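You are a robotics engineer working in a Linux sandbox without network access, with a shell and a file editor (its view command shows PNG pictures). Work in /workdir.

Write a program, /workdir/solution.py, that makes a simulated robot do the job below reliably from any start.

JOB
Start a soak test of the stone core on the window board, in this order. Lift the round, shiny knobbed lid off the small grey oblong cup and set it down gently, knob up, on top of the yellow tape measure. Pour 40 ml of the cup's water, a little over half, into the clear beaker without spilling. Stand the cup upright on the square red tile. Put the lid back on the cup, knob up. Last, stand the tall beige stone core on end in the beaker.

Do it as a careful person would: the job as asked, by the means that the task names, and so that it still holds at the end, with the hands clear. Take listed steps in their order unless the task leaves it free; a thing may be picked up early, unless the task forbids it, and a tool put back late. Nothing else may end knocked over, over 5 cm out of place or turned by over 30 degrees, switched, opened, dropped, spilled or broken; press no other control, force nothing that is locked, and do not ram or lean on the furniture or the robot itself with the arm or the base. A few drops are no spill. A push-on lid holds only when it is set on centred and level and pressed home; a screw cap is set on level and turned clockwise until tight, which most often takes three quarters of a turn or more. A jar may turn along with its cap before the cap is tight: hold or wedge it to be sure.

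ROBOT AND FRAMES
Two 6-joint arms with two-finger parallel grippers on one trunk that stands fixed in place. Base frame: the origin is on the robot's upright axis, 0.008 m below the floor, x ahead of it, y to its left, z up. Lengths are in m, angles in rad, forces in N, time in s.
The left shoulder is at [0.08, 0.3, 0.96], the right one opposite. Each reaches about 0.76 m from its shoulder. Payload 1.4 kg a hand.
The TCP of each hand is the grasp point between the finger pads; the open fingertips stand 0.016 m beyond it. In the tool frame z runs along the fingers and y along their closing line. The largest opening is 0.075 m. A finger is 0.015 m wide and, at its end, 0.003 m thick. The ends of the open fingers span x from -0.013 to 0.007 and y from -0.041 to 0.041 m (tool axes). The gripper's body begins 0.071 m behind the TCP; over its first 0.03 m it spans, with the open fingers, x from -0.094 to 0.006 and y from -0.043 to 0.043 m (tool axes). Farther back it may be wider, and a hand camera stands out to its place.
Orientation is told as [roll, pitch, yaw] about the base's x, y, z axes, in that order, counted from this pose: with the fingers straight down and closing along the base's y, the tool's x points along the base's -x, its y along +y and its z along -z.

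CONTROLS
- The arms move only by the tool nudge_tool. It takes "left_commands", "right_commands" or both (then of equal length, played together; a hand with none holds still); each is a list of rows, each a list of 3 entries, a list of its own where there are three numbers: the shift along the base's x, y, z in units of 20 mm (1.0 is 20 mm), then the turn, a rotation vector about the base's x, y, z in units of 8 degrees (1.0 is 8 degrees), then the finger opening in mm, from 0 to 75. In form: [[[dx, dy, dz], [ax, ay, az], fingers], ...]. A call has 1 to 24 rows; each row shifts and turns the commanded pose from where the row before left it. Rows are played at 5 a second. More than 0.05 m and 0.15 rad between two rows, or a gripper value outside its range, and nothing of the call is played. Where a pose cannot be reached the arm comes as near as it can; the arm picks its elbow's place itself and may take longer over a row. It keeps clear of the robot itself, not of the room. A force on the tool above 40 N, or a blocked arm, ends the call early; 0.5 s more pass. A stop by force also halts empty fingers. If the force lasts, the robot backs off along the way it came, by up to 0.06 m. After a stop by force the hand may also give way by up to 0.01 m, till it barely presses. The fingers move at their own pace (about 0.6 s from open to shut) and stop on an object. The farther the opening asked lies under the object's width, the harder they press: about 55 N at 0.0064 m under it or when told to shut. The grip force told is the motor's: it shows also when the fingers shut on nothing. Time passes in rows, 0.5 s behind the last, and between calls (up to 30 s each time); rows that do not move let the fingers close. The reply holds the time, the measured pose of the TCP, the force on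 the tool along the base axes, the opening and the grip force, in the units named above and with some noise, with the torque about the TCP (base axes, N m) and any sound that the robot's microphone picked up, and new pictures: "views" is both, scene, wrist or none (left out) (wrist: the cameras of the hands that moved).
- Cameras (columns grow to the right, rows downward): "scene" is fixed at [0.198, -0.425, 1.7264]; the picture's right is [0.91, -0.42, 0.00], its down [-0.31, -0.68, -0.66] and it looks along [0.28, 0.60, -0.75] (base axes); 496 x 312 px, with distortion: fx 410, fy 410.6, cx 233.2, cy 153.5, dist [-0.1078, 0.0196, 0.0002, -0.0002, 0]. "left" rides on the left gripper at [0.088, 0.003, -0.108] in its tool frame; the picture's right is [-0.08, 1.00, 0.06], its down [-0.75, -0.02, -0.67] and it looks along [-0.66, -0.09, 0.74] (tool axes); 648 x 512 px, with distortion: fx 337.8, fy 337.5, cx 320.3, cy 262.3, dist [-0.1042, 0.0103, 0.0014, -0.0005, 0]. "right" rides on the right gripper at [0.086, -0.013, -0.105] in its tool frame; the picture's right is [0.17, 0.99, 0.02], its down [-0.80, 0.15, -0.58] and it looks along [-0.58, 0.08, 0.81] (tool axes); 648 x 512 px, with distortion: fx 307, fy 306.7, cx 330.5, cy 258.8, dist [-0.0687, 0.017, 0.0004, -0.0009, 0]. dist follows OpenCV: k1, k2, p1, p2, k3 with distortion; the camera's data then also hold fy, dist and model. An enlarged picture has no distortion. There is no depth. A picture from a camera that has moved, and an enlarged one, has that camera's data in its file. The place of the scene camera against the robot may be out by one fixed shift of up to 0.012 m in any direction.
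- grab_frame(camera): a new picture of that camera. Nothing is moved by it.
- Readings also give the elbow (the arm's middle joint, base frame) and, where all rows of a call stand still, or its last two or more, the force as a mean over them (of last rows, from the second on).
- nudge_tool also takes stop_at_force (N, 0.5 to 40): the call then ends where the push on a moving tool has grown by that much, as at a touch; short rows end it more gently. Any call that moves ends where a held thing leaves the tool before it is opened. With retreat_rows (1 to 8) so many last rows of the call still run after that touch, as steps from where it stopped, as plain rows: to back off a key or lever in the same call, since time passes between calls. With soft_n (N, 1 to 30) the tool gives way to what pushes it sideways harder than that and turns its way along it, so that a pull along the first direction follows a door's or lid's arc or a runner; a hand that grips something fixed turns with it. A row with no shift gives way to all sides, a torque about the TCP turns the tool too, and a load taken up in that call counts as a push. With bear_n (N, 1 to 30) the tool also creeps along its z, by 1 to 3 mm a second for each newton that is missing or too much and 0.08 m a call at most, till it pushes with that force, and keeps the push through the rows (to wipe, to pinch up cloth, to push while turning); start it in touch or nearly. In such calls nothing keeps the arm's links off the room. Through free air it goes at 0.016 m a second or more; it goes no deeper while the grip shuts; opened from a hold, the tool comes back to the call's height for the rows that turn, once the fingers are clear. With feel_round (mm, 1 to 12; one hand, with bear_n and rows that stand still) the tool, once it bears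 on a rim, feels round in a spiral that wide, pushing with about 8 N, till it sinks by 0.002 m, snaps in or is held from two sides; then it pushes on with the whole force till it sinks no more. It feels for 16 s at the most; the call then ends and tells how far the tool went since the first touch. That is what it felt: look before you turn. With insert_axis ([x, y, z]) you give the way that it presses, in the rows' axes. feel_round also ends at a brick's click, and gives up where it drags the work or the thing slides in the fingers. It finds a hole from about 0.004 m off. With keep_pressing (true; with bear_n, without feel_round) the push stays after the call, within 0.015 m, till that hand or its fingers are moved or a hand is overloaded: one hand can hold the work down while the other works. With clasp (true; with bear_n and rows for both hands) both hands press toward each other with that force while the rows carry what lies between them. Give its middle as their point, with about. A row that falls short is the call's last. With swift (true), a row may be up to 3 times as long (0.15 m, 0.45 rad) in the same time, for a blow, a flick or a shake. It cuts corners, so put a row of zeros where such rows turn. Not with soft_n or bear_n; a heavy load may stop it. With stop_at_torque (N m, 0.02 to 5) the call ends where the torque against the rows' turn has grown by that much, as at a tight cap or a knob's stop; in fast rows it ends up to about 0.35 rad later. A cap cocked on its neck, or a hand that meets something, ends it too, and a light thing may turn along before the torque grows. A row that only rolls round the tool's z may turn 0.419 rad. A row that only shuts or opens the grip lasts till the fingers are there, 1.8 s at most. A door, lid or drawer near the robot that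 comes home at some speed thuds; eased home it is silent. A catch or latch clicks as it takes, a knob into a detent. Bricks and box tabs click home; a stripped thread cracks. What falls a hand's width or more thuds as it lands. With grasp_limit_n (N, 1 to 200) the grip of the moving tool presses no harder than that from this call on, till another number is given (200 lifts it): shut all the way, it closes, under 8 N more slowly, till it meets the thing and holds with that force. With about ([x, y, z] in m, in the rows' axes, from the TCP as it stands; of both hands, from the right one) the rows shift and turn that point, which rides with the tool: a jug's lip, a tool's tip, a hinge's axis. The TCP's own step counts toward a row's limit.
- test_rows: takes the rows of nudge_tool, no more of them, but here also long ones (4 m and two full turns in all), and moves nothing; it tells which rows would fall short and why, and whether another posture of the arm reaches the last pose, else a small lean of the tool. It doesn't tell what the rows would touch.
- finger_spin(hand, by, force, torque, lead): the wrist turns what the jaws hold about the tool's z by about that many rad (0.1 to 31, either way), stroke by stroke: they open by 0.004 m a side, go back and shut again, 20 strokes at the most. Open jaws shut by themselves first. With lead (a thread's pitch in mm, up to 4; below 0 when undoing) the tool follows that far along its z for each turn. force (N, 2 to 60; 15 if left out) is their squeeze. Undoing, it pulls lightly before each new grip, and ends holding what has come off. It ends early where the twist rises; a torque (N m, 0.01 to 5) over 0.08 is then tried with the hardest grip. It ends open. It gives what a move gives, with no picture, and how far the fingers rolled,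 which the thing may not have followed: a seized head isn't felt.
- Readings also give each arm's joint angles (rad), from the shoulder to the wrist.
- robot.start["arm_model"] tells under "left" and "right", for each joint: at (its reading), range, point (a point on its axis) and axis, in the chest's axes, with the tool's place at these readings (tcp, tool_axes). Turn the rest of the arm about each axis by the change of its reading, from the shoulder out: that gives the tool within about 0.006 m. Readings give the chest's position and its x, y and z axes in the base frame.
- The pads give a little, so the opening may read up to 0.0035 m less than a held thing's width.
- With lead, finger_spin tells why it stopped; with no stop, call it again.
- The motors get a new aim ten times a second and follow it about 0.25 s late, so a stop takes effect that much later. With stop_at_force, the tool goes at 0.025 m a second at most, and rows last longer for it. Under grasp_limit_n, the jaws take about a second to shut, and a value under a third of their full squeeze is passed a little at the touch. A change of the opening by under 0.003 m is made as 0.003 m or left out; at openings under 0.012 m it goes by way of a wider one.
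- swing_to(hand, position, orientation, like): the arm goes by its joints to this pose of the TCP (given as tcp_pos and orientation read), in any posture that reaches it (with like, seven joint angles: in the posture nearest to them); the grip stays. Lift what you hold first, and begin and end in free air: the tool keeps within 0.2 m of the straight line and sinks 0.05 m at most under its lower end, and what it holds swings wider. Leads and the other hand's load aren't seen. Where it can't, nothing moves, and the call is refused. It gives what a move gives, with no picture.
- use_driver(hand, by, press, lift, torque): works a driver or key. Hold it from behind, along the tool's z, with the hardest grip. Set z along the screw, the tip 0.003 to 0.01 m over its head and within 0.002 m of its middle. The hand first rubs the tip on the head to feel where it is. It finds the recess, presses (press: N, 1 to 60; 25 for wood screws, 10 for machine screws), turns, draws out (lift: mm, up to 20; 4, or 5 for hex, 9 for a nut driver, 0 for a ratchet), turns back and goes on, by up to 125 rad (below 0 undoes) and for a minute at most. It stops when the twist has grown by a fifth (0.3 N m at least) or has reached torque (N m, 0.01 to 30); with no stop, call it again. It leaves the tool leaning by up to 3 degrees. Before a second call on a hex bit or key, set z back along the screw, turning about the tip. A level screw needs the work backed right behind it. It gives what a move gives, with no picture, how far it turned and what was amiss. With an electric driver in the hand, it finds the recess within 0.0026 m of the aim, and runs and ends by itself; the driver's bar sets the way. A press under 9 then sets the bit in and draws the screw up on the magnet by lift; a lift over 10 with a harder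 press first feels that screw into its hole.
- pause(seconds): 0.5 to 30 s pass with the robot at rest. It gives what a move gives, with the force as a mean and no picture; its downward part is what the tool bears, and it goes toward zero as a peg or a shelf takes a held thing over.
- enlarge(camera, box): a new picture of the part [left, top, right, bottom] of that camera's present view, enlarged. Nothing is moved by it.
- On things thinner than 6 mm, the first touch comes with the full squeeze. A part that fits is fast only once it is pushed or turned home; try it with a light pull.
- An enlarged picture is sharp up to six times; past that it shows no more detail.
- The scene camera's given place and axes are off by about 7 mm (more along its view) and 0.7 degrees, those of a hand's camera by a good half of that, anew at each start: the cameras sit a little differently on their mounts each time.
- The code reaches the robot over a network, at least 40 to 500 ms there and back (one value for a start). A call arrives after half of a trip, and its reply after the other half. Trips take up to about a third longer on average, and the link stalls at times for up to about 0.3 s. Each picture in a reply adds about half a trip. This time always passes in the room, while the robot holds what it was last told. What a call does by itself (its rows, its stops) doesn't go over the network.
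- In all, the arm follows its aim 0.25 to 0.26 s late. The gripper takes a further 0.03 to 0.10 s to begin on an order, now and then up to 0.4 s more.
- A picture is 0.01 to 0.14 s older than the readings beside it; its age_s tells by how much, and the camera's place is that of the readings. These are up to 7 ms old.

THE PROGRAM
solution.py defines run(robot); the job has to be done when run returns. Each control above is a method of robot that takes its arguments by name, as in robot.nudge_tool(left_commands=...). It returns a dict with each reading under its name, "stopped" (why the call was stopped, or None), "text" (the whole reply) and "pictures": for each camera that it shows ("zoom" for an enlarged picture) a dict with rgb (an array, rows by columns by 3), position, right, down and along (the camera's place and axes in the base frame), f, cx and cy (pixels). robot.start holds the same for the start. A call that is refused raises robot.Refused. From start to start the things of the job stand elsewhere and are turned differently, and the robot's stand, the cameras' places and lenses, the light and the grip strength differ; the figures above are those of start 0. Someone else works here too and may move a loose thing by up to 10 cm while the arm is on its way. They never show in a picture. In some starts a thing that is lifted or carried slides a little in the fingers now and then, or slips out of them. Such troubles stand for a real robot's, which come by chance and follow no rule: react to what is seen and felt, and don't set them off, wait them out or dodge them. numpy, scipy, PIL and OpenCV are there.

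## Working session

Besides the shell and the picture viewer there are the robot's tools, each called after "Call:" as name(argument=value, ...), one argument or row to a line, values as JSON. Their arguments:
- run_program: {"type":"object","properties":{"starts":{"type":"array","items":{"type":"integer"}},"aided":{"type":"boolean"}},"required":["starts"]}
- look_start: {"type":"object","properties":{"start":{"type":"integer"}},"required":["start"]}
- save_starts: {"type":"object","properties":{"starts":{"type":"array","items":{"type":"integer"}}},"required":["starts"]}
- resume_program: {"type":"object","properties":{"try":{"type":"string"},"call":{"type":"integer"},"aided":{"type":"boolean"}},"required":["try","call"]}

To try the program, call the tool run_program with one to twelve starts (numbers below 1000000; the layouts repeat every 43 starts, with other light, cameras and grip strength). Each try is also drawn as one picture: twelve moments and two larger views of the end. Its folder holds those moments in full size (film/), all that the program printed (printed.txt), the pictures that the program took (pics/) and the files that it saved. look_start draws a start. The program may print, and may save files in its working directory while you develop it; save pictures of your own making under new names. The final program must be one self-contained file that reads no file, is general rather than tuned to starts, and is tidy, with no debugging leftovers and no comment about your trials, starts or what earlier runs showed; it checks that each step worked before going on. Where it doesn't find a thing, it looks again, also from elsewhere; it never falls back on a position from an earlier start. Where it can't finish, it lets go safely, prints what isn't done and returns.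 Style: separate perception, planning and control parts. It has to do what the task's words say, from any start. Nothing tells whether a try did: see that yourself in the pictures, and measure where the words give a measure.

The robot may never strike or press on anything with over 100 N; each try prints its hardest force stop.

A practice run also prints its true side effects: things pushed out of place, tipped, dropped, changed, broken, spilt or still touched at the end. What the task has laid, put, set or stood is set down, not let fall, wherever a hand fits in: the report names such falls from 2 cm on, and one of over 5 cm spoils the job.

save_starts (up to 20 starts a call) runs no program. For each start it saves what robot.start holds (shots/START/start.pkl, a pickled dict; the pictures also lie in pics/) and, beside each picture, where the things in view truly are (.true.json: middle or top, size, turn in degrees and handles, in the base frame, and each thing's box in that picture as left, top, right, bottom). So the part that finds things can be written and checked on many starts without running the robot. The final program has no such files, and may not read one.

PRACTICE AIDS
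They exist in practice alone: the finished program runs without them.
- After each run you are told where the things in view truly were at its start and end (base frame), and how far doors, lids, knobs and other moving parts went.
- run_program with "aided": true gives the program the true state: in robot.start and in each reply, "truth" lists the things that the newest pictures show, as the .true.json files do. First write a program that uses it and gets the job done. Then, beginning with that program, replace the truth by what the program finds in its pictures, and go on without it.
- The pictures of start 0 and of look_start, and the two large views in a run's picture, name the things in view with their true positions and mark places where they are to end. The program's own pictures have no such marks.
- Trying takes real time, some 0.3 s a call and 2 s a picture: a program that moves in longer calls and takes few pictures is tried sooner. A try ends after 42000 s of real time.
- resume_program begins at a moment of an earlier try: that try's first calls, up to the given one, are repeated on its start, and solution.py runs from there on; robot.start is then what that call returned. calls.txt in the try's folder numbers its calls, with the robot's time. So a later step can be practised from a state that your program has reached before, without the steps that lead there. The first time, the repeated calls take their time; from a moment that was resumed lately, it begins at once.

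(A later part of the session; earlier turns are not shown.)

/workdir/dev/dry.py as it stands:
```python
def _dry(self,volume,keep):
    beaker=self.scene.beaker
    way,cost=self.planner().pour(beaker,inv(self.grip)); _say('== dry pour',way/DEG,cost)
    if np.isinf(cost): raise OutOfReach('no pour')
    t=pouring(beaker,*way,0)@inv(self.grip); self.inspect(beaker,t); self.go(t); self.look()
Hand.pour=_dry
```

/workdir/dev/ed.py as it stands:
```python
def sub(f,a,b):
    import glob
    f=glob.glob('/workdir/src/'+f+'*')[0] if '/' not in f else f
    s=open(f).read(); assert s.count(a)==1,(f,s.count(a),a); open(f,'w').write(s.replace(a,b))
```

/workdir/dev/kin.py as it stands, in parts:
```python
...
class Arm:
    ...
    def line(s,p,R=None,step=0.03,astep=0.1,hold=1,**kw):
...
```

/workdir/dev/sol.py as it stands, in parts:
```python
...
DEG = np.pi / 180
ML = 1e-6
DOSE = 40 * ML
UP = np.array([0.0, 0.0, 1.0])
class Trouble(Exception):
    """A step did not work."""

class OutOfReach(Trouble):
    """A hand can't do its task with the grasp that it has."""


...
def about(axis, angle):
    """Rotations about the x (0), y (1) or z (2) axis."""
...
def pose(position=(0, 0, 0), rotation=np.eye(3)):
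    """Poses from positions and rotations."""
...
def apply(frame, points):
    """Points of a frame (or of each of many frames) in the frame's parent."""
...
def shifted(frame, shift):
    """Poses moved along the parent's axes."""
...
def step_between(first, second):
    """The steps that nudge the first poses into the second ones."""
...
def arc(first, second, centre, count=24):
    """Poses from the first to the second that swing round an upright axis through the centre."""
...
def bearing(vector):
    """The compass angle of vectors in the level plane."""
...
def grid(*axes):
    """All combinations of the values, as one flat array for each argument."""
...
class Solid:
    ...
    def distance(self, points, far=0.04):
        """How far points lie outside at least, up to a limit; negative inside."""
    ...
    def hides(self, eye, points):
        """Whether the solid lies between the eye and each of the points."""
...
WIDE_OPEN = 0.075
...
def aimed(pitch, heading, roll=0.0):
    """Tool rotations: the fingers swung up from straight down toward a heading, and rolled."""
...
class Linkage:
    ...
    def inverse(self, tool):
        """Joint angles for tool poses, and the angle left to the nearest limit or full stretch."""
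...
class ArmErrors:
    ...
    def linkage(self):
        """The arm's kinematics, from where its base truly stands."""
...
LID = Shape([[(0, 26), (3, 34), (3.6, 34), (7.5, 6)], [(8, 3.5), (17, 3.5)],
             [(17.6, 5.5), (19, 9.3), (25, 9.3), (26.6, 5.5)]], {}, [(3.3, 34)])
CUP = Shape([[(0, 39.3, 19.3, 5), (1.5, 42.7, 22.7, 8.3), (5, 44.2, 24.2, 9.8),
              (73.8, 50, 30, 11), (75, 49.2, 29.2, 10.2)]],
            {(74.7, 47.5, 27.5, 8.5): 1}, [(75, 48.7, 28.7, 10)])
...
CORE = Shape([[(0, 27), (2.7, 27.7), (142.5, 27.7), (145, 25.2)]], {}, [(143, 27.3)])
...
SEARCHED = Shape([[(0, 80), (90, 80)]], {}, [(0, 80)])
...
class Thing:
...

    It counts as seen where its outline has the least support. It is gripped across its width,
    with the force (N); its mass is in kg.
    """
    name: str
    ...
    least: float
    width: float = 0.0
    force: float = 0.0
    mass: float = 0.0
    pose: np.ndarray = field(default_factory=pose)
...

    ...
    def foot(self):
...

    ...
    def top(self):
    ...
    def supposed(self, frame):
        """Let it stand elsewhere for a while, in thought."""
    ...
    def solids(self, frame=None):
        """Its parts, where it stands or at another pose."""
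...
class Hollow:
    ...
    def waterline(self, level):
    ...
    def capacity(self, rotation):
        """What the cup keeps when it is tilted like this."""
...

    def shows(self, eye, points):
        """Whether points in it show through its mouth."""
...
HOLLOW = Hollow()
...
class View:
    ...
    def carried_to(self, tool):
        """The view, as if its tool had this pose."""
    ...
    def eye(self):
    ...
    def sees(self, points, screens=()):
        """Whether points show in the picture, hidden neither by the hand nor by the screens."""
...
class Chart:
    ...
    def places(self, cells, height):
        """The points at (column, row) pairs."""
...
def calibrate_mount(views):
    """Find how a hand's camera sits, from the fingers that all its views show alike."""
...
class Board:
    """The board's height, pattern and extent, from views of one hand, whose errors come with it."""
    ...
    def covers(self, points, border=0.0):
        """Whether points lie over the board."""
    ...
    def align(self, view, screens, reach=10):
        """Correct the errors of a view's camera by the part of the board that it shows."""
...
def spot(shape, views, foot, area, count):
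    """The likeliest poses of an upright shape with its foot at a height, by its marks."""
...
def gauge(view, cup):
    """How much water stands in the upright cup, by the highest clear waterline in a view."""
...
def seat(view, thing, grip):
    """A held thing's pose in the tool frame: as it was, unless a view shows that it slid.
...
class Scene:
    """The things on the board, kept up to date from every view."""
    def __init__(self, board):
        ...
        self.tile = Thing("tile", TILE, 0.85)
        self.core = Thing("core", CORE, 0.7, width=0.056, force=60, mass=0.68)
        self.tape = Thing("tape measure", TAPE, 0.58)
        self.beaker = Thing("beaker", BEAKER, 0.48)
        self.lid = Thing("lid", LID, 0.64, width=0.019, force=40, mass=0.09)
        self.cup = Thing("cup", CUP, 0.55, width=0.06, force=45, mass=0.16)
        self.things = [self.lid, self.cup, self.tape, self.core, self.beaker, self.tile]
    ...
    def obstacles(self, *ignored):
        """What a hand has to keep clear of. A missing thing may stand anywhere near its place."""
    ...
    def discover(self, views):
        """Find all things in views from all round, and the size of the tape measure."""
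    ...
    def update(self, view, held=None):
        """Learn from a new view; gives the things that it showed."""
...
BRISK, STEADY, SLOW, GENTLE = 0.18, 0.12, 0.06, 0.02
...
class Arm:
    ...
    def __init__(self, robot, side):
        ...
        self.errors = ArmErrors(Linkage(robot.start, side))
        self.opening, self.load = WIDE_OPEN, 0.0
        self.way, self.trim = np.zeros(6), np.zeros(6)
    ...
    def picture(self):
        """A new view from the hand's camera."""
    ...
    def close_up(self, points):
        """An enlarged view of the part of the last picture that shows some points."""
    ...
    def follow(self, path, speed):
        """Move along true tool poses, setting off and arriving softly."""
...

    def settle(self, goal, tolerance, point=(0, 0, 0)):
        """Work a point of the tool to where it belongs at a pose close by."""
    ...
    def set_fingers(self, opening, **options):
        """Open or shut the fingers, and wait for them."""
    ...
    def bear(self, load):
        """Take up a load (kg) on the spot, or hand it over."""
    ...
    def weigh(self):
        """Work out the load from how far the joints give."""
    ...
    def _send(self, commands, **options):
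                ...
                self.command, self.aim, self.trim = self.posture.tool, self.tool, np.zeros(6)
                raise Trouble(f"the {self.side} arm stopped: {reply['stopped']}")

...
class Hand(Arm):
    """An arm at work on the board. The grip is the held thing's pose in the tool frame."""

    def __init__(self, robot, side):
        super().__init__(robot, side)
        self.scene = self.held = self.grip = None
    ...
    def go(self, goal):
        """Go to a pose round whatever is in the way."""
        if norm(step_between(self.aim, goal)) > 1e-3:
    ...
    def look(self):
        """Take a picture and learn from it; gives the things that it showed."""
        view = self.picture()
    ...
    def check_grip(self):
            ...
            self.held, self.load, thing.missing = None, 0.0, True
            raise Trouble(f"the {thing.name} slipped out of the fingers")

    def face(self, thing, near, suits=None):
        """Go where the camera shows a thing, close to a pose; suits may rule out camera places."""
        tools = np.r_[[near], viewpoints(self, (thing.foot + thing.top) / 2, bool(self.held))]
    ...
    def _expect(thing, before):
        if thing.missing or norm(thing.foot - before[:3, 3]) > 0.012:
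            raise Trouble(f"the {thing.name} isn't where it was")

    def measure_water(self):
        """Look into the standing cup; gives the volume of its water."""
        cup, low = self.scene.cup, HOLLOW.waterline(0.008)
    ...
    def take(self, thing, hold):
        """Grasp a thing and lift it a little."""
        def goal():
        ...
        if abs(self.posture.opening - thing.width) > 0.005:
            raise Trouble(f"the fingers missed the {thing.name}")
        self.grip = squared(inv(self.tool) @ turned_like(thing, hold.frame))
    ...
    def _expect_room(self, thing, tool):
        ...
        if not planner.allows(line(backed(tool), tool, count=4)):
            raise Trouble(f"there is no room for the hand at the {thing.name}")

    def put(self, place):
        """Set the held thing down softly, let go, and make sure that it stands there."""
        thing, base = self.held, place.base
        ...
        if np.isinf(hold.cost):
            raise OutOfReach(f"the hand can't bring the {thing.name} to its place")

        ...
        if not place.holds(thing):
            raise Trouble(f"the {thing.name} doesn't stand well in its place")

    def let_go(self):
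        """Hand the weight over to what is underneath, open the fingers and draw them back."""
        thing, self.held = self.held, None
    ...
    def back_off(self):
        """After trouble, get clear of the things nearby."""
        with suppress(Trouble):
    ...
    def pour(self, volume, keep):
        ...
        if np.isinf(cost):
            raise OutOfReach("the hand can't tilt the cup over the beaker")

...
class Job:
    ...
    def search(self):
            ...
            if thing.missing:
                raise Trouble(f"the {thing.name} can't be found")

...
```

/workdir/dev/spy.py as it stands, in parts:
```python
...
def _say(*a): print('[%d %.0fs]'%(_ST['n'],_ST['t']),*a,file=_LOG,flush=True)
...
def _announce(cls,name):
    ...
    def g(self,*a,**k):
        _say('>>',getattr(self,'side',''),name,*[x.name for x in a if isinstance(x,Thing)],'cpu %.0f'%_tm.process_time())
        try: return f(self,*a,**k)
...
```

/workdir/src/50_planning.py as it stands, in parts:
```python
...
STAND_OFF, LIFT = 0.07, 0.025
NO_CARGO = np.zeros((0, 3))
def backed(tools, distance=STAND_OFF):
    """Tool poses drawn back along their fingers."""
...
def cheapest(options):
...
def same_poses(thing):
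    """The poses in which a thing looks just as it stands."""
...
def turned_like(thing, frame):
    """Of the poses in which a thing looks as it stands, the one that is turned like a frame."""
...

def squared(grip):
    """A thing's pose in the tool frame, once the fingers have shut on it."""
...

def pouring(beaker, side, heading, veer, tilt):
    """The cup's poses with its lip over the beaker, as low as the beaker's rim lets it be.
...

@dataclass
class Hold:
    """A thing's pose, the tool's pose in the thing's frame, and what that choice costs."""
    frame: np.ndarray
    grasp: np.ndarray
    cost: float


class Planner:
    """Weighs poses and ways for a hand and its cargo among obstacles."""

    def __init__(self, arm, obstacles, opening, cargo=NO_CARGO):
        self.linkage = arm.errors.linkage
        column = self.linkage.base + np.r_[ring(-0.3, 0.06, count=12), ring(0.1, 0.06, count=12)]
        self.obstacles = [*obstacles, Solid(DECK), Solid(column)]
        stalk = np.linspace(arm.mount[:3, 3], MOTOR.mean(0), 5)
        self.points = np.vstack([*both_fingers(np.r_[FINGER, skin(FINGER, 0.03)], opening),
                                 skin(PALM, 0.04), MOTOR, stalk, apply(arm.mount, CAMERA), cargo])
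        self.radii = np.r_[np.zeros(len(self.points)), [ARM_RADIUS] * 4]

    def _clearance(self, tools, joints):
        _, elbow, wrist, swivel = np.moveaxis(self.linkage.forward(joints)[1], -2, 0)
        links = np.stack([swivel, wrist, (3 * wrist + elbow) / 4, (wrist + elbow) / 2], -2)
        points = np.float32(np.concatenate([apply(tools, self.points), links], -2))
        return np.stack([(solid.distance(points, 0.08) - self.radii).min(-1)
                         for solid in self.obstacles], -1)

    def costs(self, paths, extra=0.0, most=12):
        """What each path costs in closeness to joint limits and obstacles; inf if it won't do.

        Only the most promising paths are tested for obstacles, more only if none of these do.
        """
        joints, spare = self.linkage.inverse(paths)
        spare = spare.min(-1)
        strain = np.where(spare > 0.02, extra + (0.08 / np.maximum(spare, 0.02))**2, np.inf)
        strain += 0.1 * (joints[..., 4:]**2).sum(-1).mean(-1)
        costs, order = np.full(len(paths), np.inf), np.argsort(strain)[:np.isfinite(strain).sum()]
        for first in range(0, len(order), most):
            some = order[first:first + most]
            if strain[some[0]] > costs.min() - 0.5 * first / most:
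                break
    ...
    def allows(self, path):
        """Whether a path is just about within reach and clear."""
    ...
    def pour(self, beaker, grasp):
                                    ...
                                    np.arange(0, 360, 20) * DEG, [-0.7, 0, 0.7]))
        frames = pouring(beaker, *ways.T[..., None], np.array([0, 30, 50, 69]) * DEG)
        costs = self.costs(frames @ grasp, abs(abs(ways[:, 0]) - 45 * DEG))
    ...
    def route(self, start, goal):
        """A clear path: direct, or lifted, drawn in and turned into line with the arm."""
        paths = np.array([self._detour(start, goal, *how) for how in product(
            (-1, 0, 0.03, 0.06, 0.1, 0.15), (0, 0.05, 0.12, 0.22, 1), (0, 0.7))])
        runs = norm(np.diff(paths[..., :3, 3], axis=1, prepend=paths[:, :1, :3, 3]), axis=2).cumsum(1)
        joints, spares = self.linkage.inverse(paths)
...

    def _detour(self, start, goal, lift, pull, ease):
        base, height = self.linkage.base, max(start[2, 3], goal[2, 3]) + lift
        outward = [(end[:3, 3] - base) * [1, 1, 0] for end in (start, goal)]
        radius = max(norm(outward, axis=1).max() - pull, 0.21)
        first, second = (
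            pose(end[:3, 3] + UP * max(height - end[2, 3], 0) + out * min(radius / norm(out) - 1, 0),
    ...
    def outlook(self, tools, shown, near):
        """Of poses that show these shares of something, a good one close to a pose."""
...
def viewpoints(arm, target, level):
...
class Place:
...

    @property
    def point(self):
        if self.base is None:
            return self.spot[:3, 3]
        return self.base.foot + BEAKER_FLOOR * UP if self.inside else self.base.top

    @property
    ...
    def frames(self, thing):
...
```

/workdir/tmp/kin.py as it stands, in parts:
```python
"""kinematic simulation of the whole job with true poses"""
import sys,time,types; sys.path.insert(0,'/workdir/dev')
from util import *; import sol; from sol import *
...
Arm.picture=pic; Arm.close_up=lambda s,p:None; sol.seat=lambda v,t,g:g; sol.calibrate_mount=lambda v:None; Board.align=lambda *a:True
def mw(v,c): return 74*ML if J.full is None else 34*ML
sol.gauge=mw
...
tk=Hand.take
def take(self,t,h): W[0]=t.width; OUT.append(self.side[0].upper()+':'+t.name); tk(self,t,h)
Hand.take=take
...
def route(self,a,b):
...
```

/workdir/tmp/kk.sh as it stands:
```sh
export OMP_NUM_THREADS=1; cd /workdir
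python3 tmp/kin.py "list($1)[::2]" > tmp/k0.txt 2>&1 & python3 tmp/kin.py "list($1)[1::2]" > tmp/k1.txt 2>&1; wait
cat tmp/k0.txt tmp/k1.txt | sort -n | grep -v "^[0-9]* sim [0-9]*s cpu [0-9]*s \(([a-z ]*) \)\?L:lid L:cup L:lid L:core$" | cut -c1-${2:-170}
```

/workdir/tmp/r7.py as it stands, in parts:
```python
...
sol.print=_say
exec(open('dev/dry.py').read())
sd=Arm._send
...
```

View /workdir/tmp/a.png

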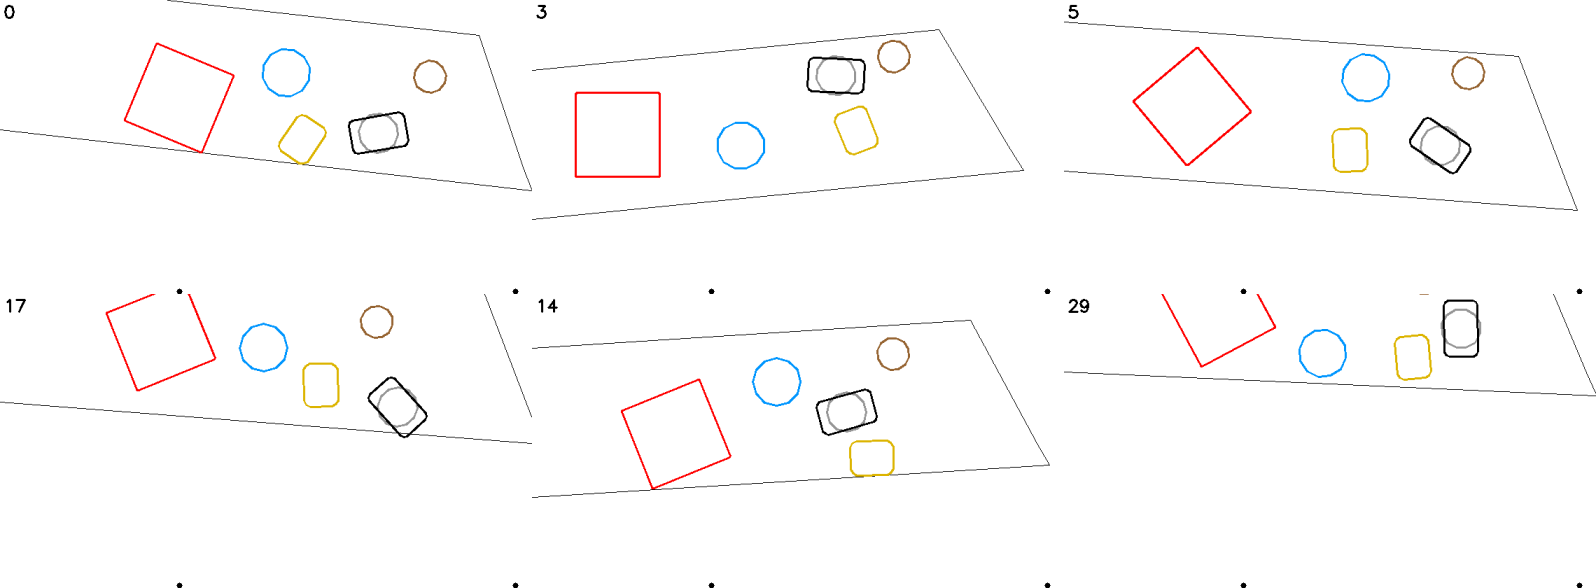

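```bash
cd /workdir && cat > tmp/e.py <<'E'
import sys,re; sys.path.insert(0,'/workdir/dev')
from ed import sub
sub('00','''class OutOfReach(Trouble):
    """A hand can't do its task with the grasp that it has."""''','''class BadGrip(Trouble):
    """A hand can't do its task with the grip that it has."""''')
sub('25','''    It counts as seen where its outline has the least support. It is gripped across its width,
    with the force (N); its mass is in kg.
''','''    It counts as seen where its outline has the least support. Its mass is in kg.
''')
sub('25','''    width: float = 0.0
    force: float = 0.0
''','')
sub('25','''    @property
    def opening(self):
        """How wide the fingers open around it."""
        return self.width + 0.014

''','')
sub('40','width=0.056, force=60, ',''); sub('40','width=0.019, force=40, ',''); sub('40','width=0.06, force=45, ','')
s=open('src/50_planning.py').read()
a=s.index('def squared'); b=s.index('def pouring')
s=s[:a]+'''def squared(grip, grasp):
    """A thing's pose in the tool frame, once the fingers have shut on it near a grasp."""
    off = grip @ grasp
    return pose(off[:3, 3] * [1, 0, 1], about(1, np.arctan2(-off[2, 0], off[0, 0]))) @ inv(grasp)


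@dataclass
class Grasps:
    """The tool's poses in a thing's frame, and their costs, for gripping a width with a force."""
    tools: np.ndarray
    costs: np.ndarray
    width: float
    force: float

    @property
    def opening(self):
        """How wide the fingers open for them."""
        return self.width + 0.014

    @classmethod
    def by_knob(cls):
        pitch = np.arange(20, 66, 5)
        tools = backed(pose(0.022 * UP, aimed(pitch * DEG, 0)), 0.009)
        return cls(tools, ((pitch - 35) / 20)**2, 0.019, 40)

    @classmethod
    def across_cup(cls):
        pitch, offset, height = grid(np.arange(10, 71, 10), [-0.02, -0.003, 0.014], [0.056, 0.064])
        lever = offset - (0.071 - height) * np.tan(pitch * DEG)
        costs = ((pitch - 40) / 50)**2 + (lever / 0.025)**2 + 50 * (height - 0.056)
        return cls(pose(np.c_[offset, 0 * offset, height], aimed(pitch * DEG, 0)), costs, 0.06, 45)

    @classmethod
    def by_cup_wall(cls):
        """For moving the cup out of a place where the hand has no room around it."""
        pitch, heading, end = grid([30, 40, 50], [0, np.pi], [0, 1])
        walls = pose(rotation=about(2, end * np.pi / 2)) @ pose(
            [0, 0.0282, 0.068] + np.outer(end, [0, 0.02, 0]), about(0, -HOLLOW.SLOPE))
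        tools = walls @ pose(rotation=aimed(pitch * DEG, heading))
        return cls(tools, 4 + ((pitch - 35) / 30)**2, 0.003, 45)

    @classmethod
    def across_core(cls):
        pitch, height = grid(np.arange(30, 91, 10), [0.116, 0.128])
        costs = ((pitch - 50) / 50)**2 + (height - 0.116) / 0.04
        return cls(pose(np.outer(height, UP), aimed(pitch * DEG, 0)), costs, 0.056, 60)


GRASPS = {LID: [Grasps.by_knob()], CORE: [Grasps.across_core()],
          CUP: [Grasps.across_cup(), Grasps.by_cup_wall()]}


'''+s[b:]
a=s.index('@dataclass\nclass Move')
s=s[:a]+'''@dataclass
class Move:
    """An arm takes a thing with a hold, which is one of some grasps, to bring it to a place."""
    arm: object
    thing: Thing
    grasps: Grasps
    hold: Hold
    place: Place
    cost: float


class Tactics:
    """Chooses the arm and the grasp for a task, and a move that makes way for it if need be."""

    SECOND_ARM, DETOUR = 1.0, 3.0

    def __init__(self, scene, arms):
        self.scene, self.arms = scene, arms

    def next_move(self, thing, place, pour=False):
        """The move that brings a thing to a place, or the one that has to come before it."""
        core = self.scene.core
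        uses = {arm: self._uses(arm, thing, place, pour) + k * self.SECOND_ARM
                for k, arm in enumerate(self.arms)}
        fair = min(costs.min() for costs in uses.values()) + self.DETOUR + 1
        best = self._first_move(thing, place, uses, fair)
        if best.cost > fair + self.DETOUR and thing is not core:
            with core.supposed(pose()):
                freed = self._first_move(thing, place, uses, fair)

            def afterwards():
                planner, hold = self._planner(freed.arm, thing, freed.grasps), freed.hold
                return freed.cost + planner.hold(hold.frame[None], hold.grasp[None]).cost

            if freed.cost + self.DETOUR < best.cost:
                best = cheapest([best, *self._detours(core, afterwards)])
        if np.isinf(best.cost):
            raise Trouble(f"no hand can bring the {thing.name} to its place")
        return best

    def parking(self, hand):
        """A free spot close by where a hand can set down what it holds."""
        def cost(place, crowding):
            hold = planner.hold(place.frames(thing), inv(hand.grip)[None])
            return hold.cost + crowding + 10 * norm(place.point - thing.foot)

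        thing = hand.held
        planner = self._planner(hand, thing, hand.grasps)
        return min(self._free_spots(thing), key=lambda option: cost(*option))[0]

    def _first_move(self, thing, place, uses, fair):
        """The thing goes to its place at once if that costs little, else maybe by a free spot."""
        def direct():
            holds = {arm: self._planner(arm, thing, grasps).hold(same_poses(thing), grasps.tools, use)
                     for arm, use in uses.items()}
            return cheapest(Move(arm, thing, grasps, hold, place, hold.cost)
                            for arm, hold in holds.items())

        grasps = GRASPS[thing.shape][0]
        move = direct()
        if move.cost < fair:
            return move
        return cheapest([move, *self._detours(thing, lambda: direct().cost)])

    def _planner(self, arm, thing, grasps, cargo=NO_CARGO):
        return Planner(arm, self.scene.obstacles(thing), grasps.opening, cargo)

    def _each_grasp(self, arm, thing, grasps, frames, rise=LIFT):
        planner = self._planner(arm, thing, grasps)
        return [planner.hold(frames, tool[None], cost, rise)
                for tool, cost in zip(grasps.tools, grasps.costs)]

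    def _uses(self, arm, thing, place, pour):
        """What each grasp costs once the thing is in the hand."""
        grasps = GRASPS[thing.shape][0]
        holds = self._each_grasp(arm, thing, grasps, place.frames(thing), place.rise)
        for hold in holds:
            if pour and np.isfinite(hold.cost):
                cargo = apply(inv(hold.grasp), thing.shape.skin)
                planner = self._planner(arm, thing, grasps, cargo)
                hold.cost += planner.pour(self.scene.beaker, hold.grasp)[1]
        return np.array([hold.cost for hold in holds])

    def _detours(self, thing, afterwards):
        """Moves of a thing to free spots, each with the cost of what follows."""
        spots = []
        for place, crowding in self._free_spots(thing):
            with thing.supposed(place.spot):
                spots.append((place, self.DETOUR + crowding + afterwards()))
        for arm, grasps in product(self.arms, GRASPS[thing.shape]):
            planner = self._planner(arm, thing, grasps)
            takes = self._each_grasp(arm, thing, grasps, same_poses(thing))
            for place, later in spots:
                costs = [take.cost + later for take in takes]
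                put = planner.hold(place.frames(thing), grasps.tools, costs)
                hold = next(take for take in takes if np.array_equal(take.grasp, put.grasp))
                yield Move(arm, thing, grasps, hold, place, put.cost)

    def _free_spots(self, thing):
        """Places on the bare board between the job's things, and how crowded each one is."""
        board = self.scene.board
        ends = [apply(inv(board.frame), each.foot)[1] for each in self.scene.things]
        points = apply(board.frame, np.column_stack(
            grid(np.arange(0.07, 0.22, 0.02), np.arange(min(ends) + 0.05, max(ends), 0.02), 0)))
        points = np.r_[[[*thing.foot[:2], board.height]], points]
        radius = norm(thing.shape.corners[:, :2], axis=1).max()
        room = np.min([solid.distance(points + 0.015 * UP, 0.12)
                       for solid in self.scene.obstacles(thing)[1:]], 0) - radius
        free = (room > 0.012) & board.covers(points, 0.055)
        chosen = [0] if free[0] else []
        for k in np.argsort(-room + 0.05 * norm(points - thing.foot, axis=1)):
            if free[k] and all(norm(points[k] - points[j]) > 0.05 for j in chosen):
                chosen.append(k)
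        headings = bearing(points - np.mean([arm.errors.linkage.base for arm in self.arms], 0))
        return [(Place(spot=pose(points[k], about(2, headings[k] + yaw))), (0.02 / room[k])**2)
                for k in chosen[:14] for yaw in ([0] if thing.shape.round else [-0.6, 0, 0.6])]
'''
open('src/50_planning.py','w').write(s)
sub('50','np.array([0, 30, 50, 69]) * DEG','np.array([0, 20, 35, 45, 55, 69]) * DEG')
sub('50','''        paths = np.array([self._detour(start, goal, *how) for how in product(
            (-1, 0, 0.03, 0.06, 0.1, 0.15), (0, 0.05, 0.12, 0.22, 1), (0, 0.7))])
''','''        reach = max(norm((end[:3, 3] - self.linkage.base)[:2]) for end in (start, goal))
        radii = {0.17, *(max(reach - pull, 0.21) for pull in (0, 0.05, 0.12, 0.22, 1))}
        paths = np.array([self._detour(start, goal, *how) for how in product(
            (-1, 0, 0.03, 0.06, 0.1, 0.15), radii, (0, 0.7))])
''')
sub('50','lift, pull, ease):','lift, radius, ease):')
sub('50','''        radius = max(norm(outward, axis=1).max() - pull, 0.21)
''','')
E
python3 tmp/e.py
cat > src/75_hand.py <<'E'
# ======================================================================================
# Control: looking, taking, pouring and setting down
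# ======================================================================================

def expect(thing, before):
    """Make sure that a thing still stands where it was."""
    if thing.missing or norm(thing.foot - before[:3, 3]) > 0.012:
        raise Trouble(f"the {thing.name} isn't where it was")


class Hand(Arm):
    """An arm at work on the board.

    The grip is the held thing's pose in the tool frame; slid is how far that has changed.
    """

    MOST_SLIDE = 0.012

    def __init__(self, robot, side):
        super().__init__(robot, side)
        self.scene = self.held = self.grasps = self.grip = None
        self.slid = 0.0

    def planner(self, laden=True):
        cargo = apply(self.grip, self.held.shape.skin) if self.held and laden else NO_CARGO
        opening = max(self.opening, self.posture.opening)
        return Planner(self, self.scene.obstacles(self.held), opening, cargo)

    def go(self, goal):
        """Go to a pose round whatever is in the way."""
        if norm(step_between(self.aim, goal)) > 1e-3:
            self.follow(self.planner().route(self.aim, goal), STEADY if self.held else BRISK)

    def look(self):
        """Take a picture and learn from it; gives the things that it showed."""
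        view = self.picture()
        self._feel_grip()
        if self.held:
            grip = seat(view, self.held, self.grip)
            if grip is None:
                self.slid += self.MOST_SLIDE
            else:
                self.slid += norm((inv(grip) - inv(self.grip))[:3, 3])
                self.grip = grip
            self.held.pose = view.tool @ self.grip
        return self.scene.update(view, self.held)

    def _feel_grip(self):
        thing = self.held
        if thing and (self.lost or self.posture.opening < self.grasps.width - 0.012):
            thing.pose, thing.missing = self.tool @ self.grip, True
            thing.foot[2] = self.scene.board.height
            self.held, self.load, self.lost = None, 0.0, False
            raise Trouble(f"the {thing.name} slipped out of the fingers")

    def _expect_firm(self):
        if self.slid >= self.MOST_SLIDE:
            raise BadGrip(f"the {self.held.name} has slid in the fingers")

    def face(self, thing, near, suits=None):
        """Go where the camera shows a thing, close to a pose; suits may rule out camera places."""
        tools = np.r_[[near], viewpoints(self, (thing.foot + thing.top) / 2, bool(self.held))]
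        camera = self.view.carried_to(np.eye(4))
        cargo = self.held.solids(self.grip) if self.held else []
        points = apply(thing.pose, thing.shape.corners)
        seen, eyes = camera.sees(apply(inv(tools), points), cargo), apply(tools, camera.eye)
        lifted = np.broadcast_to(points + 0.003 * UP, (*seen.shape, 3))
        for solid in self.scene.screens(thing, self.held, self.scene.lid):
            seen &= ~solid.hides(eyes[:, None], lifted)
        shown = seen.mean(1) * (suits(eyes) if suits else 1)
        self.go(self.planner().outlook(tools, shown, near))

    def inspect(self, thing, near):
        """Look whether a thing still stands where it is thought to."""
        before = thing.pose
        self.face(thing, near)
        if thing not in self.look():
            thing.missing = True
        expect(thing, before)

    def search(self, thing, points):
        """Look for a missing thing at each of the points, each time from a new place."""
        def suits(eyes):
            return norm(eyes[:, None] - tried, axis=2).min(1) > 0.04

        tried = [self.view.eye]
        for point in points:
            if thing.missing:
                with suppress(Trouble):
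                    self.face(replace(thing, pose=pose(point), shape=SEARCHED), self.aim, suits)
                    self.look()
                    tried.append(self.view.eye)
        if thing.missing:
            raise Trouble(f"the {thing.name} can't be found")

    def measure_water(self):
        """Look into the standing cup; gives the volume of its water."""
        cup, low = self.scene.cup, HOLLOW.waterline(0.008)

        def suits(eyes):
            shown = HOLLOW.shows(apply(inv(cup.pose), eyes)[:, None], low).mean(1)
            return np.minimum(shown / 0.35, 1)

        before = cup.pose
        self.face(cup, self.aim, suits)
        self.look()
        expect(cup, before)
        return gauge(self.close_up(apply(cup.pose, cup.shape.corners)), cup)

    def take(self, move):
        """Grasp a thing and lift it a little."""
        thing, hold, self.grasps = move.thing, move.hold, move.grasps

        def goal():
            return turned_like(thing, hold.frame) @ hold.grasp

        self.opening = self.grasps.opening
        self.go(backed(goal()))
        if thing not in self.look() and not thing.missing:
            self.inspect(thing, self.aim)
            self.go(backed(goal()))
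        expect(thing, hold.frame)
        approach = line(backed(goal(), STAND_OFF - 0.015), shifted(goal(), 0.001 * UP))
        if not Planner(self, self.scene.obstacles(thing), self.opening).allows(approach):
            raise Trouble(f"there is no room for the hand at the {thing.name}")
        self.follow(approach, SLOW)
        self.look()
        expect(thing, hold.frame)
        self.settle(goal(), 0.0025)
        self.set_fingers(0.0, grasp_limit_n=self.grasps.force)
        if abs(self.posture.opening - self.grasps.width) > 0.005:
            raise Trouble(f"the fingers missed the {thing.name}")
        self.grip = squared(inv(self.tool) @ turned_like(thing, hold.frame), hold.grasp)
        self.held, self.slid, self.lost = thing, 0.0, False
        self._lift()

    def _lift(self):
        thing, low = self.held, self.aim
        self.bear(thing.mass)
        self.move(shifted(low, LIFT * UP))
        self.weigh()
        self.look()
        if self.slid >= self.MOST_SLIDE:
            self.move(low)
            self.let_go()
            raise Trouble(f"the {thing.name} slid in the fingers")

    def put(self, place):
        """Set the held thing down softly, let go, and make sure that it stands there."""
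        thing, base = self.held, place.base
        hold = self.planner(False).hold(place.frames(thing), inv(self.grip)[None], rise=place.rise)
        if np.isinf(hold.cost):
            raise BadGrip(f"the hand can't bring the {thing.name} to its place")

        def goal(rise):
            return pose(place.point + rise * UP, hold.frame[:3, :3]) @ inv(self.grip)

        if base:
            self.inspect(base, goal(place.rise + 0.015))
        self.go(goal(place.rise))
        for rise in (0.105, 0.065, 0.008) if place.inside else (0.007,):
            before = base and base.pose
            self.move(goal(rise))
            self.look()
            if base:
                expect(base, before)
                self.settle(goal(rise), 0.002, self.grip[:3, 3])
        self.move(goal(-0.003), GENTLE)
        self.let_go()
        self.inspect(thing, self.aim)
        if not place.holds(thing):
            raise Trouble(f"the {thing.name} doesn't stand well in its place")

    def let_go(self):
        """Hand the weight over to what is underneath, open the fingers and draw them back."""
        thing, self.held = self.held, None
        self.bear(0.0)
        thing.pose = self.tool @ self.grip
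        self.set_fingers(self.grasps.opening)
        self.move(backed(self.aim))

    def back_off(self):
        """After trouble, get clear of the things nearby."""
        with suppress(Trouble):
            self._feel_grip()
        if self.held:
            low = self.scene.beaker.top[2] + 0.02 - (self.aim @ self.grip)[2, 3]
            path = line(self.aim, shifted(self.aim, max(low, 0) * UP))
        else:
            if not self.opening:
                self.set_fingers(self.grasps.opening)
            path = line(self.aim, backed(self.aim))
        within_reach = np.cumprod(self.errors.linkage.inverse(path[1:])[1] > 0.03).sum()
        self.follow(path[:1 + within_reach], SLOW)

    def pour(self, water, keep):
        """Tilt the cup over the beaker till it keeps only so much of its water."""
        beaker = self.scene.beaker
        way, cost = self.planner().pour(beaker, inv(self.grip))
        if np.isinf(cost):
            raise BadGrip("the hand can't tilt the cup over the beaker")

        def tools(tilts):
            return pouring(beaker, *way, tilts) @ inv(self.grip)

        def tilt_for(capacity):
            return HOLLOW.tilt_for(capacity, way[0])

        self.inspect(beaker, tools(0))
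        self._expect_firm()
        self.go(tools(0))
        before, tilt, last = beaker.pose, tilt_for(water.left) - 9 * DEG, tilt_for(keep)
        done = [tools(np.linspace(0, tilt, 12))]
        try:
            self.follow(done[-1], STEADY)
            self.look()
            expect(beaker, before)
            self.settle(tools(tilt), 0.005)
            more, water.left = last - tilt - 3 * DEG, None
            for _ in range(5):
                done.append(tools(np.linspace(tilt, tilt + more, 6)))
                self.follow(done[-1], GENTLE)
                self.look()
                tilt += more
                more = last - tilt_for(HOLLOW.capacity(self.held.pose[:3, :3]))
                if more < 0.4 * DEG:
                    break
            self.robot.pause(seconds=1)
        finally:
            if self.held and not self.lost:
                self.follow(np.vstack(done)[::-1], STEADY)
E
cat > src/90_job.py <<'E'
# ======================================================================================
# The job
# ======================================================================================

def station(x, y, z, pitch, heading, roll=0):
    """A tool pose, with its angles in degrees."""
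    return pose([x, y, z], aimed(pitch * DEG, heading * DEG, roll * DEG))


# Where the hands rest, and the poses from which each first looks over the board.
RESTS = {"left": station(0.23, 0.44, 1.04, 15, 42), "right": station(0.2, -0.46, 1.0, 12, -46)}
TOURS = {
    "left": [station(0.30, 0.30, 1.08, 25, -5, -10), station(0.34, 0.18, 1.07, 30, -65, -60),
             station(0.39, 0.26, 1.17, 40, -5, -80), station(0.30, 0.20, 1.07, 30, 20, -30),
             station(0.25, 0.13, 1.14, 35, -25, -20), station(0.37, 0.09, 1.08, 40, 20, 70),
             station(0.30, 0.28, 1.07, 30, 40, 70), station(0.38, 0.04, 1.08, 30, -40, 80)],
    "right": [station(0.24, -0.14, 1.1, 28, 45), station(0.34, -0.02, 1.1, 30, 25, -40),
              station(0.33, 0.0, 1.15, 36, 60, 10), station(0.36, -0.08, 1.09, 30, 75, 60)]}


@dataclass
class Water:
    """The cup's water at first and now; None where it has yet to be measured."""
    full: float = None
    left: float = None


class Job:
    """The steps in their order. A step that goes wrong is taken up again from how things stand."""

    TRIES = 8
    SHORTFALL = 5 * ML

    def __init__(self, robot):
        self.left, self.right = self.hands = [Hand(robot, side) for side in ("left", "right")]
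        self.hand, self.scene, self.water = self.left, None, Water()

    def run(self):
        steps = [(self.survey, "find the things"),
                 (self.lid_aside, "set the lid on the tape measure"),
                 (self.dose, "pour 40 ml into the beaker and stand the cup on the tile"),
                 (self.lid_back, "put the lid back on the cup"),
                 (self.core_in, "stand the core in the beaker"),
                 (self.confirm, "check that all still stands in its place")]
        while steps and self.attempt(steps[0][0]):
            print("Done:", steps.pop(0)[1])
        self.attempt(self.withdraw)
        for _, words in steps:
            print("NOT done:", words)

    def attempt(self, step):
        for _ in range(self.TRIES):
            try:
                step()
                return True
            except Trouble as trouble:
                print("Trouble:", trouble)
                with suppress(Trouble):
                    if isinstance(trouble, BadGrip):
                        self.set_aside()
                    else:
                        self.hand.back_off()
        return False

    def survey(self):
        """Bring the hands up clear of the board, and look over it with the left one."""
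        if self.left.aim[2, 3] < 1:
            drawn_in = station(0.24, *self.right.aim[1:3, 3], 12, 0)
            self.right.follow(line(drawn_in, RESTS["right"]), BRISK)
            self.left.move(station(0.29, 0.3, 1.06, 18, 0), BRISK)
        views = self.tour(self.left)
        self.scene = self.left.scene = Scene(Board(views, 0.85))
        self.left.aim = self.left.tool
        self.scene.discover(views)
        for view in views[::3]:
            self.scene.board.align(view, self.scene.screens())
        self.search()

    def lid_aside(self):
        self.bring(self.scene.lid, Place(self.scene.tape))

    def dose(self):
        """Pour, stand the cup on the tile, and check by the water that is left in it."""
        water = self.water
        for _ in range(4):
            pour = water.full is None or water.left is not None
            self.bring(self.scene.cup, Place(self.scene.tile), pour)
            water.left = self.hand.measure_water()
            print(f"Poured {(water.full - water.left) / ML:.1f} ml of {water.full / ML:.1f} ml.")
            if water.full - water.left > DOSE - self.SHORTFALL:
                return
        raise Trouble("too little water was poured")

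    def lid_back(self):
        self.bring(self.scene.lid, Place(self.scene.cup))

    def core_in(self):
        self.bring(self.scene.core, Place(self.scene.beaker, inside=True))

    def confirm(self):
        """Look at the cup once more, and put right what has been moved meanwhile."""
        cup, on_tile = self.scene.cup, Place(self.scene.tile)
        self.search()
        if not self.hand.held:
            self.use(self.left)
            self.hand.inspect(cup, self.hand.aim)
        if not on_tile.holds(cup):
            self.lid_aside()
            self.bring(cup, on_tile)
        self.lid_back()
        self.core_in()

    def bring(self, thing, place, pour=False):
        """Move a thing to its place, after any moves that have to make way for that."""
        self.search()
        for _ in range(4):
            if self.hand.held is not thing:
                self.set_aside()
                if place.holds(thing) and not pour:
                    return
                move = Tactics(self.scene, self.hands).next_move(thing, place, pour)
                self.use(move.arm)
                if move.place is place and pour and self.water.full is None:
                    self.water.full = self.water.left = self.hand.measure_water()
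                self.hand.take(move)
                if move.place is not place:
                    self.hand.put(move.place)
                    continue
            if pour:
                if self.water.full is None or self.hand.grasps is not GRASPS[CUP][0]:
                    raise BadGrip("the cup wasn't taken up for pouring")
                self.hand.pour(self.water, self.water.full - DOSE)
            self.hand.put(place)
            return
        raise Trouble(f"the {thing.name} can't be got at")

    def set_aside(self):
        """Set down what the hand holds, on a free spot."""
        if self.hand.held:
            self.hand.put(Tactics(self.scene, self.hands).parking(self.hand))

    def use(self, hand):
        """Let the other hand rest, and get this one ready."""
        if hand is not self.hand:
            self.rest()
            self.hand = hand
        if hand.scene is None:
            views = self.tour(hand)
            screens = self.scene.screens()
            if not any(self.scene.board.align(view, screens, 80) for view in views):
                raise Trouble(f"the {hand.side} hand's camera doesn't show the board")
            for reach, view in product((25, 8), views):
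                self.scene.board.align(view, screens, reach)
            hand.scene, hand.aim = self.scene, hand.tool

    @staticmethod
    def tour(hand):
        views = []
        for goal in TOURS[hand.side]:
            hand.swing(goal)
            views.append(hand.picture())
        calibrate_mount(views)
        return views

    def search(self):
        """Look for missing things: at their last place, and then ever farther from it."""
        board = self.scene.board
        spots = apply(board.frame, np.column_stack(grid(0.13, np.arange(0.2, 0.8, 0.11), 0)))
        for thing in self.scene.things:
            if thing.missing:
                self.use(self.hand if self.hand.held else self.left)
                nearest_first = spots[np.argsort(norm(spots - thing.foot, axis=1))]
                self.hand.search(thing, [[*thing.foot[:2], board.height], *nearest_first])

    def rest(self):
        if self.hand.scene:
            self.hand.go(RESTS[self.hand.side])
        else:
            self.hand.swing(RESTS[self.hand.side])

    def withdraw(self):
        self.set_aside()
        self.rest()


def run(robot):
    Job(robot).run()
E
cat > tmp/e.py <<'E'
import sys,re; sys.path.insert(0,'/workdir/dev')
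from ed import sub
sub('25','''    def shows(self, eye''','''    def tilt_for(self, capacity, side):
        """How far the cup has to be tilted toward a side of its own to keep only so much."""
        return brentq(lambda tilt: self.capacity(about(1, tilt) @ about(2, -side)) - capacity,
                      25 * DEG, 88 * DEG, xtol=1e-4)

    def shows(self, eye''')
sub('70','self.opening, self.load = WIDE_OPEN, 0.0','self.opening, self.load, self.lost = WIDE_OPEN, 0.0, False')
sub('70','''                raise Trouble(f"the {self.side} arm stopped''','''                self.lost = "left the tool" in reply["stopped"]
                raise Trouble(f"the {self.side} arm stopped''')
sub('70','''    def settle(''','''    def swing(self, goal):
        """Swing round the arm's base to a true tool pose."""
        self.follow(arc(self.aim, goal, self.errors.linkage.base), BRISK)

    def settle(''')
open('dev/dry.py','w').write('''def _dry(self,water,keep):
    beaker=self.scene.beaker
    way,cost=self.planner().pour(beaker,inv(self.grip)); _say('== dry pour',way/DEG,cost)
    if np.isinf(cost): raise BadGrip('no pour')
    t=pouring(beaker,*way,0)@inv(self.grip); self.inspect(beaker,t); self._expect_firm(); self.go(t); self.look(); water.left=None; water.full+=DOSE
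Hand.pour=_dry
''')
sub('tmp/kin.py',"def take(self,t,h): W[0]=t.width; OUT.append(self.side[0].upper()+':'+t.name); tk(self,t,h)","def take(self,m): W[0]=m.grasps.width; OUT.append(self.side[0].upper()+':'+m.thing.name+'*'*(W[0]<.01)); tk(self,m)\nArm.weigh=lambda s:None")
sub('tmp/kin.py','J.full is None','J.water.full is None')
sub('dev/spy.py',"*[x.name for x in a if isinstance(x,Thing)]","*[getattr(x,'thing',x).name for x in a if isinstance(x,(Thing,Move))]")
E
python3 tmp/e.py; python3 dev/build.py dev/spy.py dev/dry.py; bash tmp/kk.sh "range(33)"
```

```text
1 sim 206s cpu 6s L:lid R:cup L:cup L:lid L:core
3 sim 187s cpu 6s L:lid L:cup* L:cup L:lid L:core
5 sim 211s cpu 6s L:lid R:cup L:cup L:lid L:core
6 sim 246s cpu 6s L:lid R:cup L:cup L:lid R:core L:core
8 sim 205s cpu 6s L:lid R:cup L:cup L:lid L:core
11 sim 248s cpu 6s L:lid R:cup L:cup L:lid R:core L:core
12 sim 162s cpu 4s L:lid L:cup L:lid L:core risk0.9(o12 11mm) risk1.0(o12 12mm)
13 sim 181s cpu 6s L:lid L:core risk0.7(o6 30mm) L:cup L:lid L:core
17 sim 831s cpu 40s L:lid R:core R:core R:core R:core Trouble: the cup can't be got at R:core R:core R:core R:core Trouble: the cup can't be got at R:core R:core R:core
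23 sim 207s cpu 6s L:lid R:cup* L:cup L:lid L:core
25 sim 205s cpu 6s L:lid R:cup L:cup L:lid L:core
28 sim 210s cpu 6s L:lid R:cup L:cup L:lid L:core
29 sim 196s cpu 4s R:lid L:cup L:lid R:core
```

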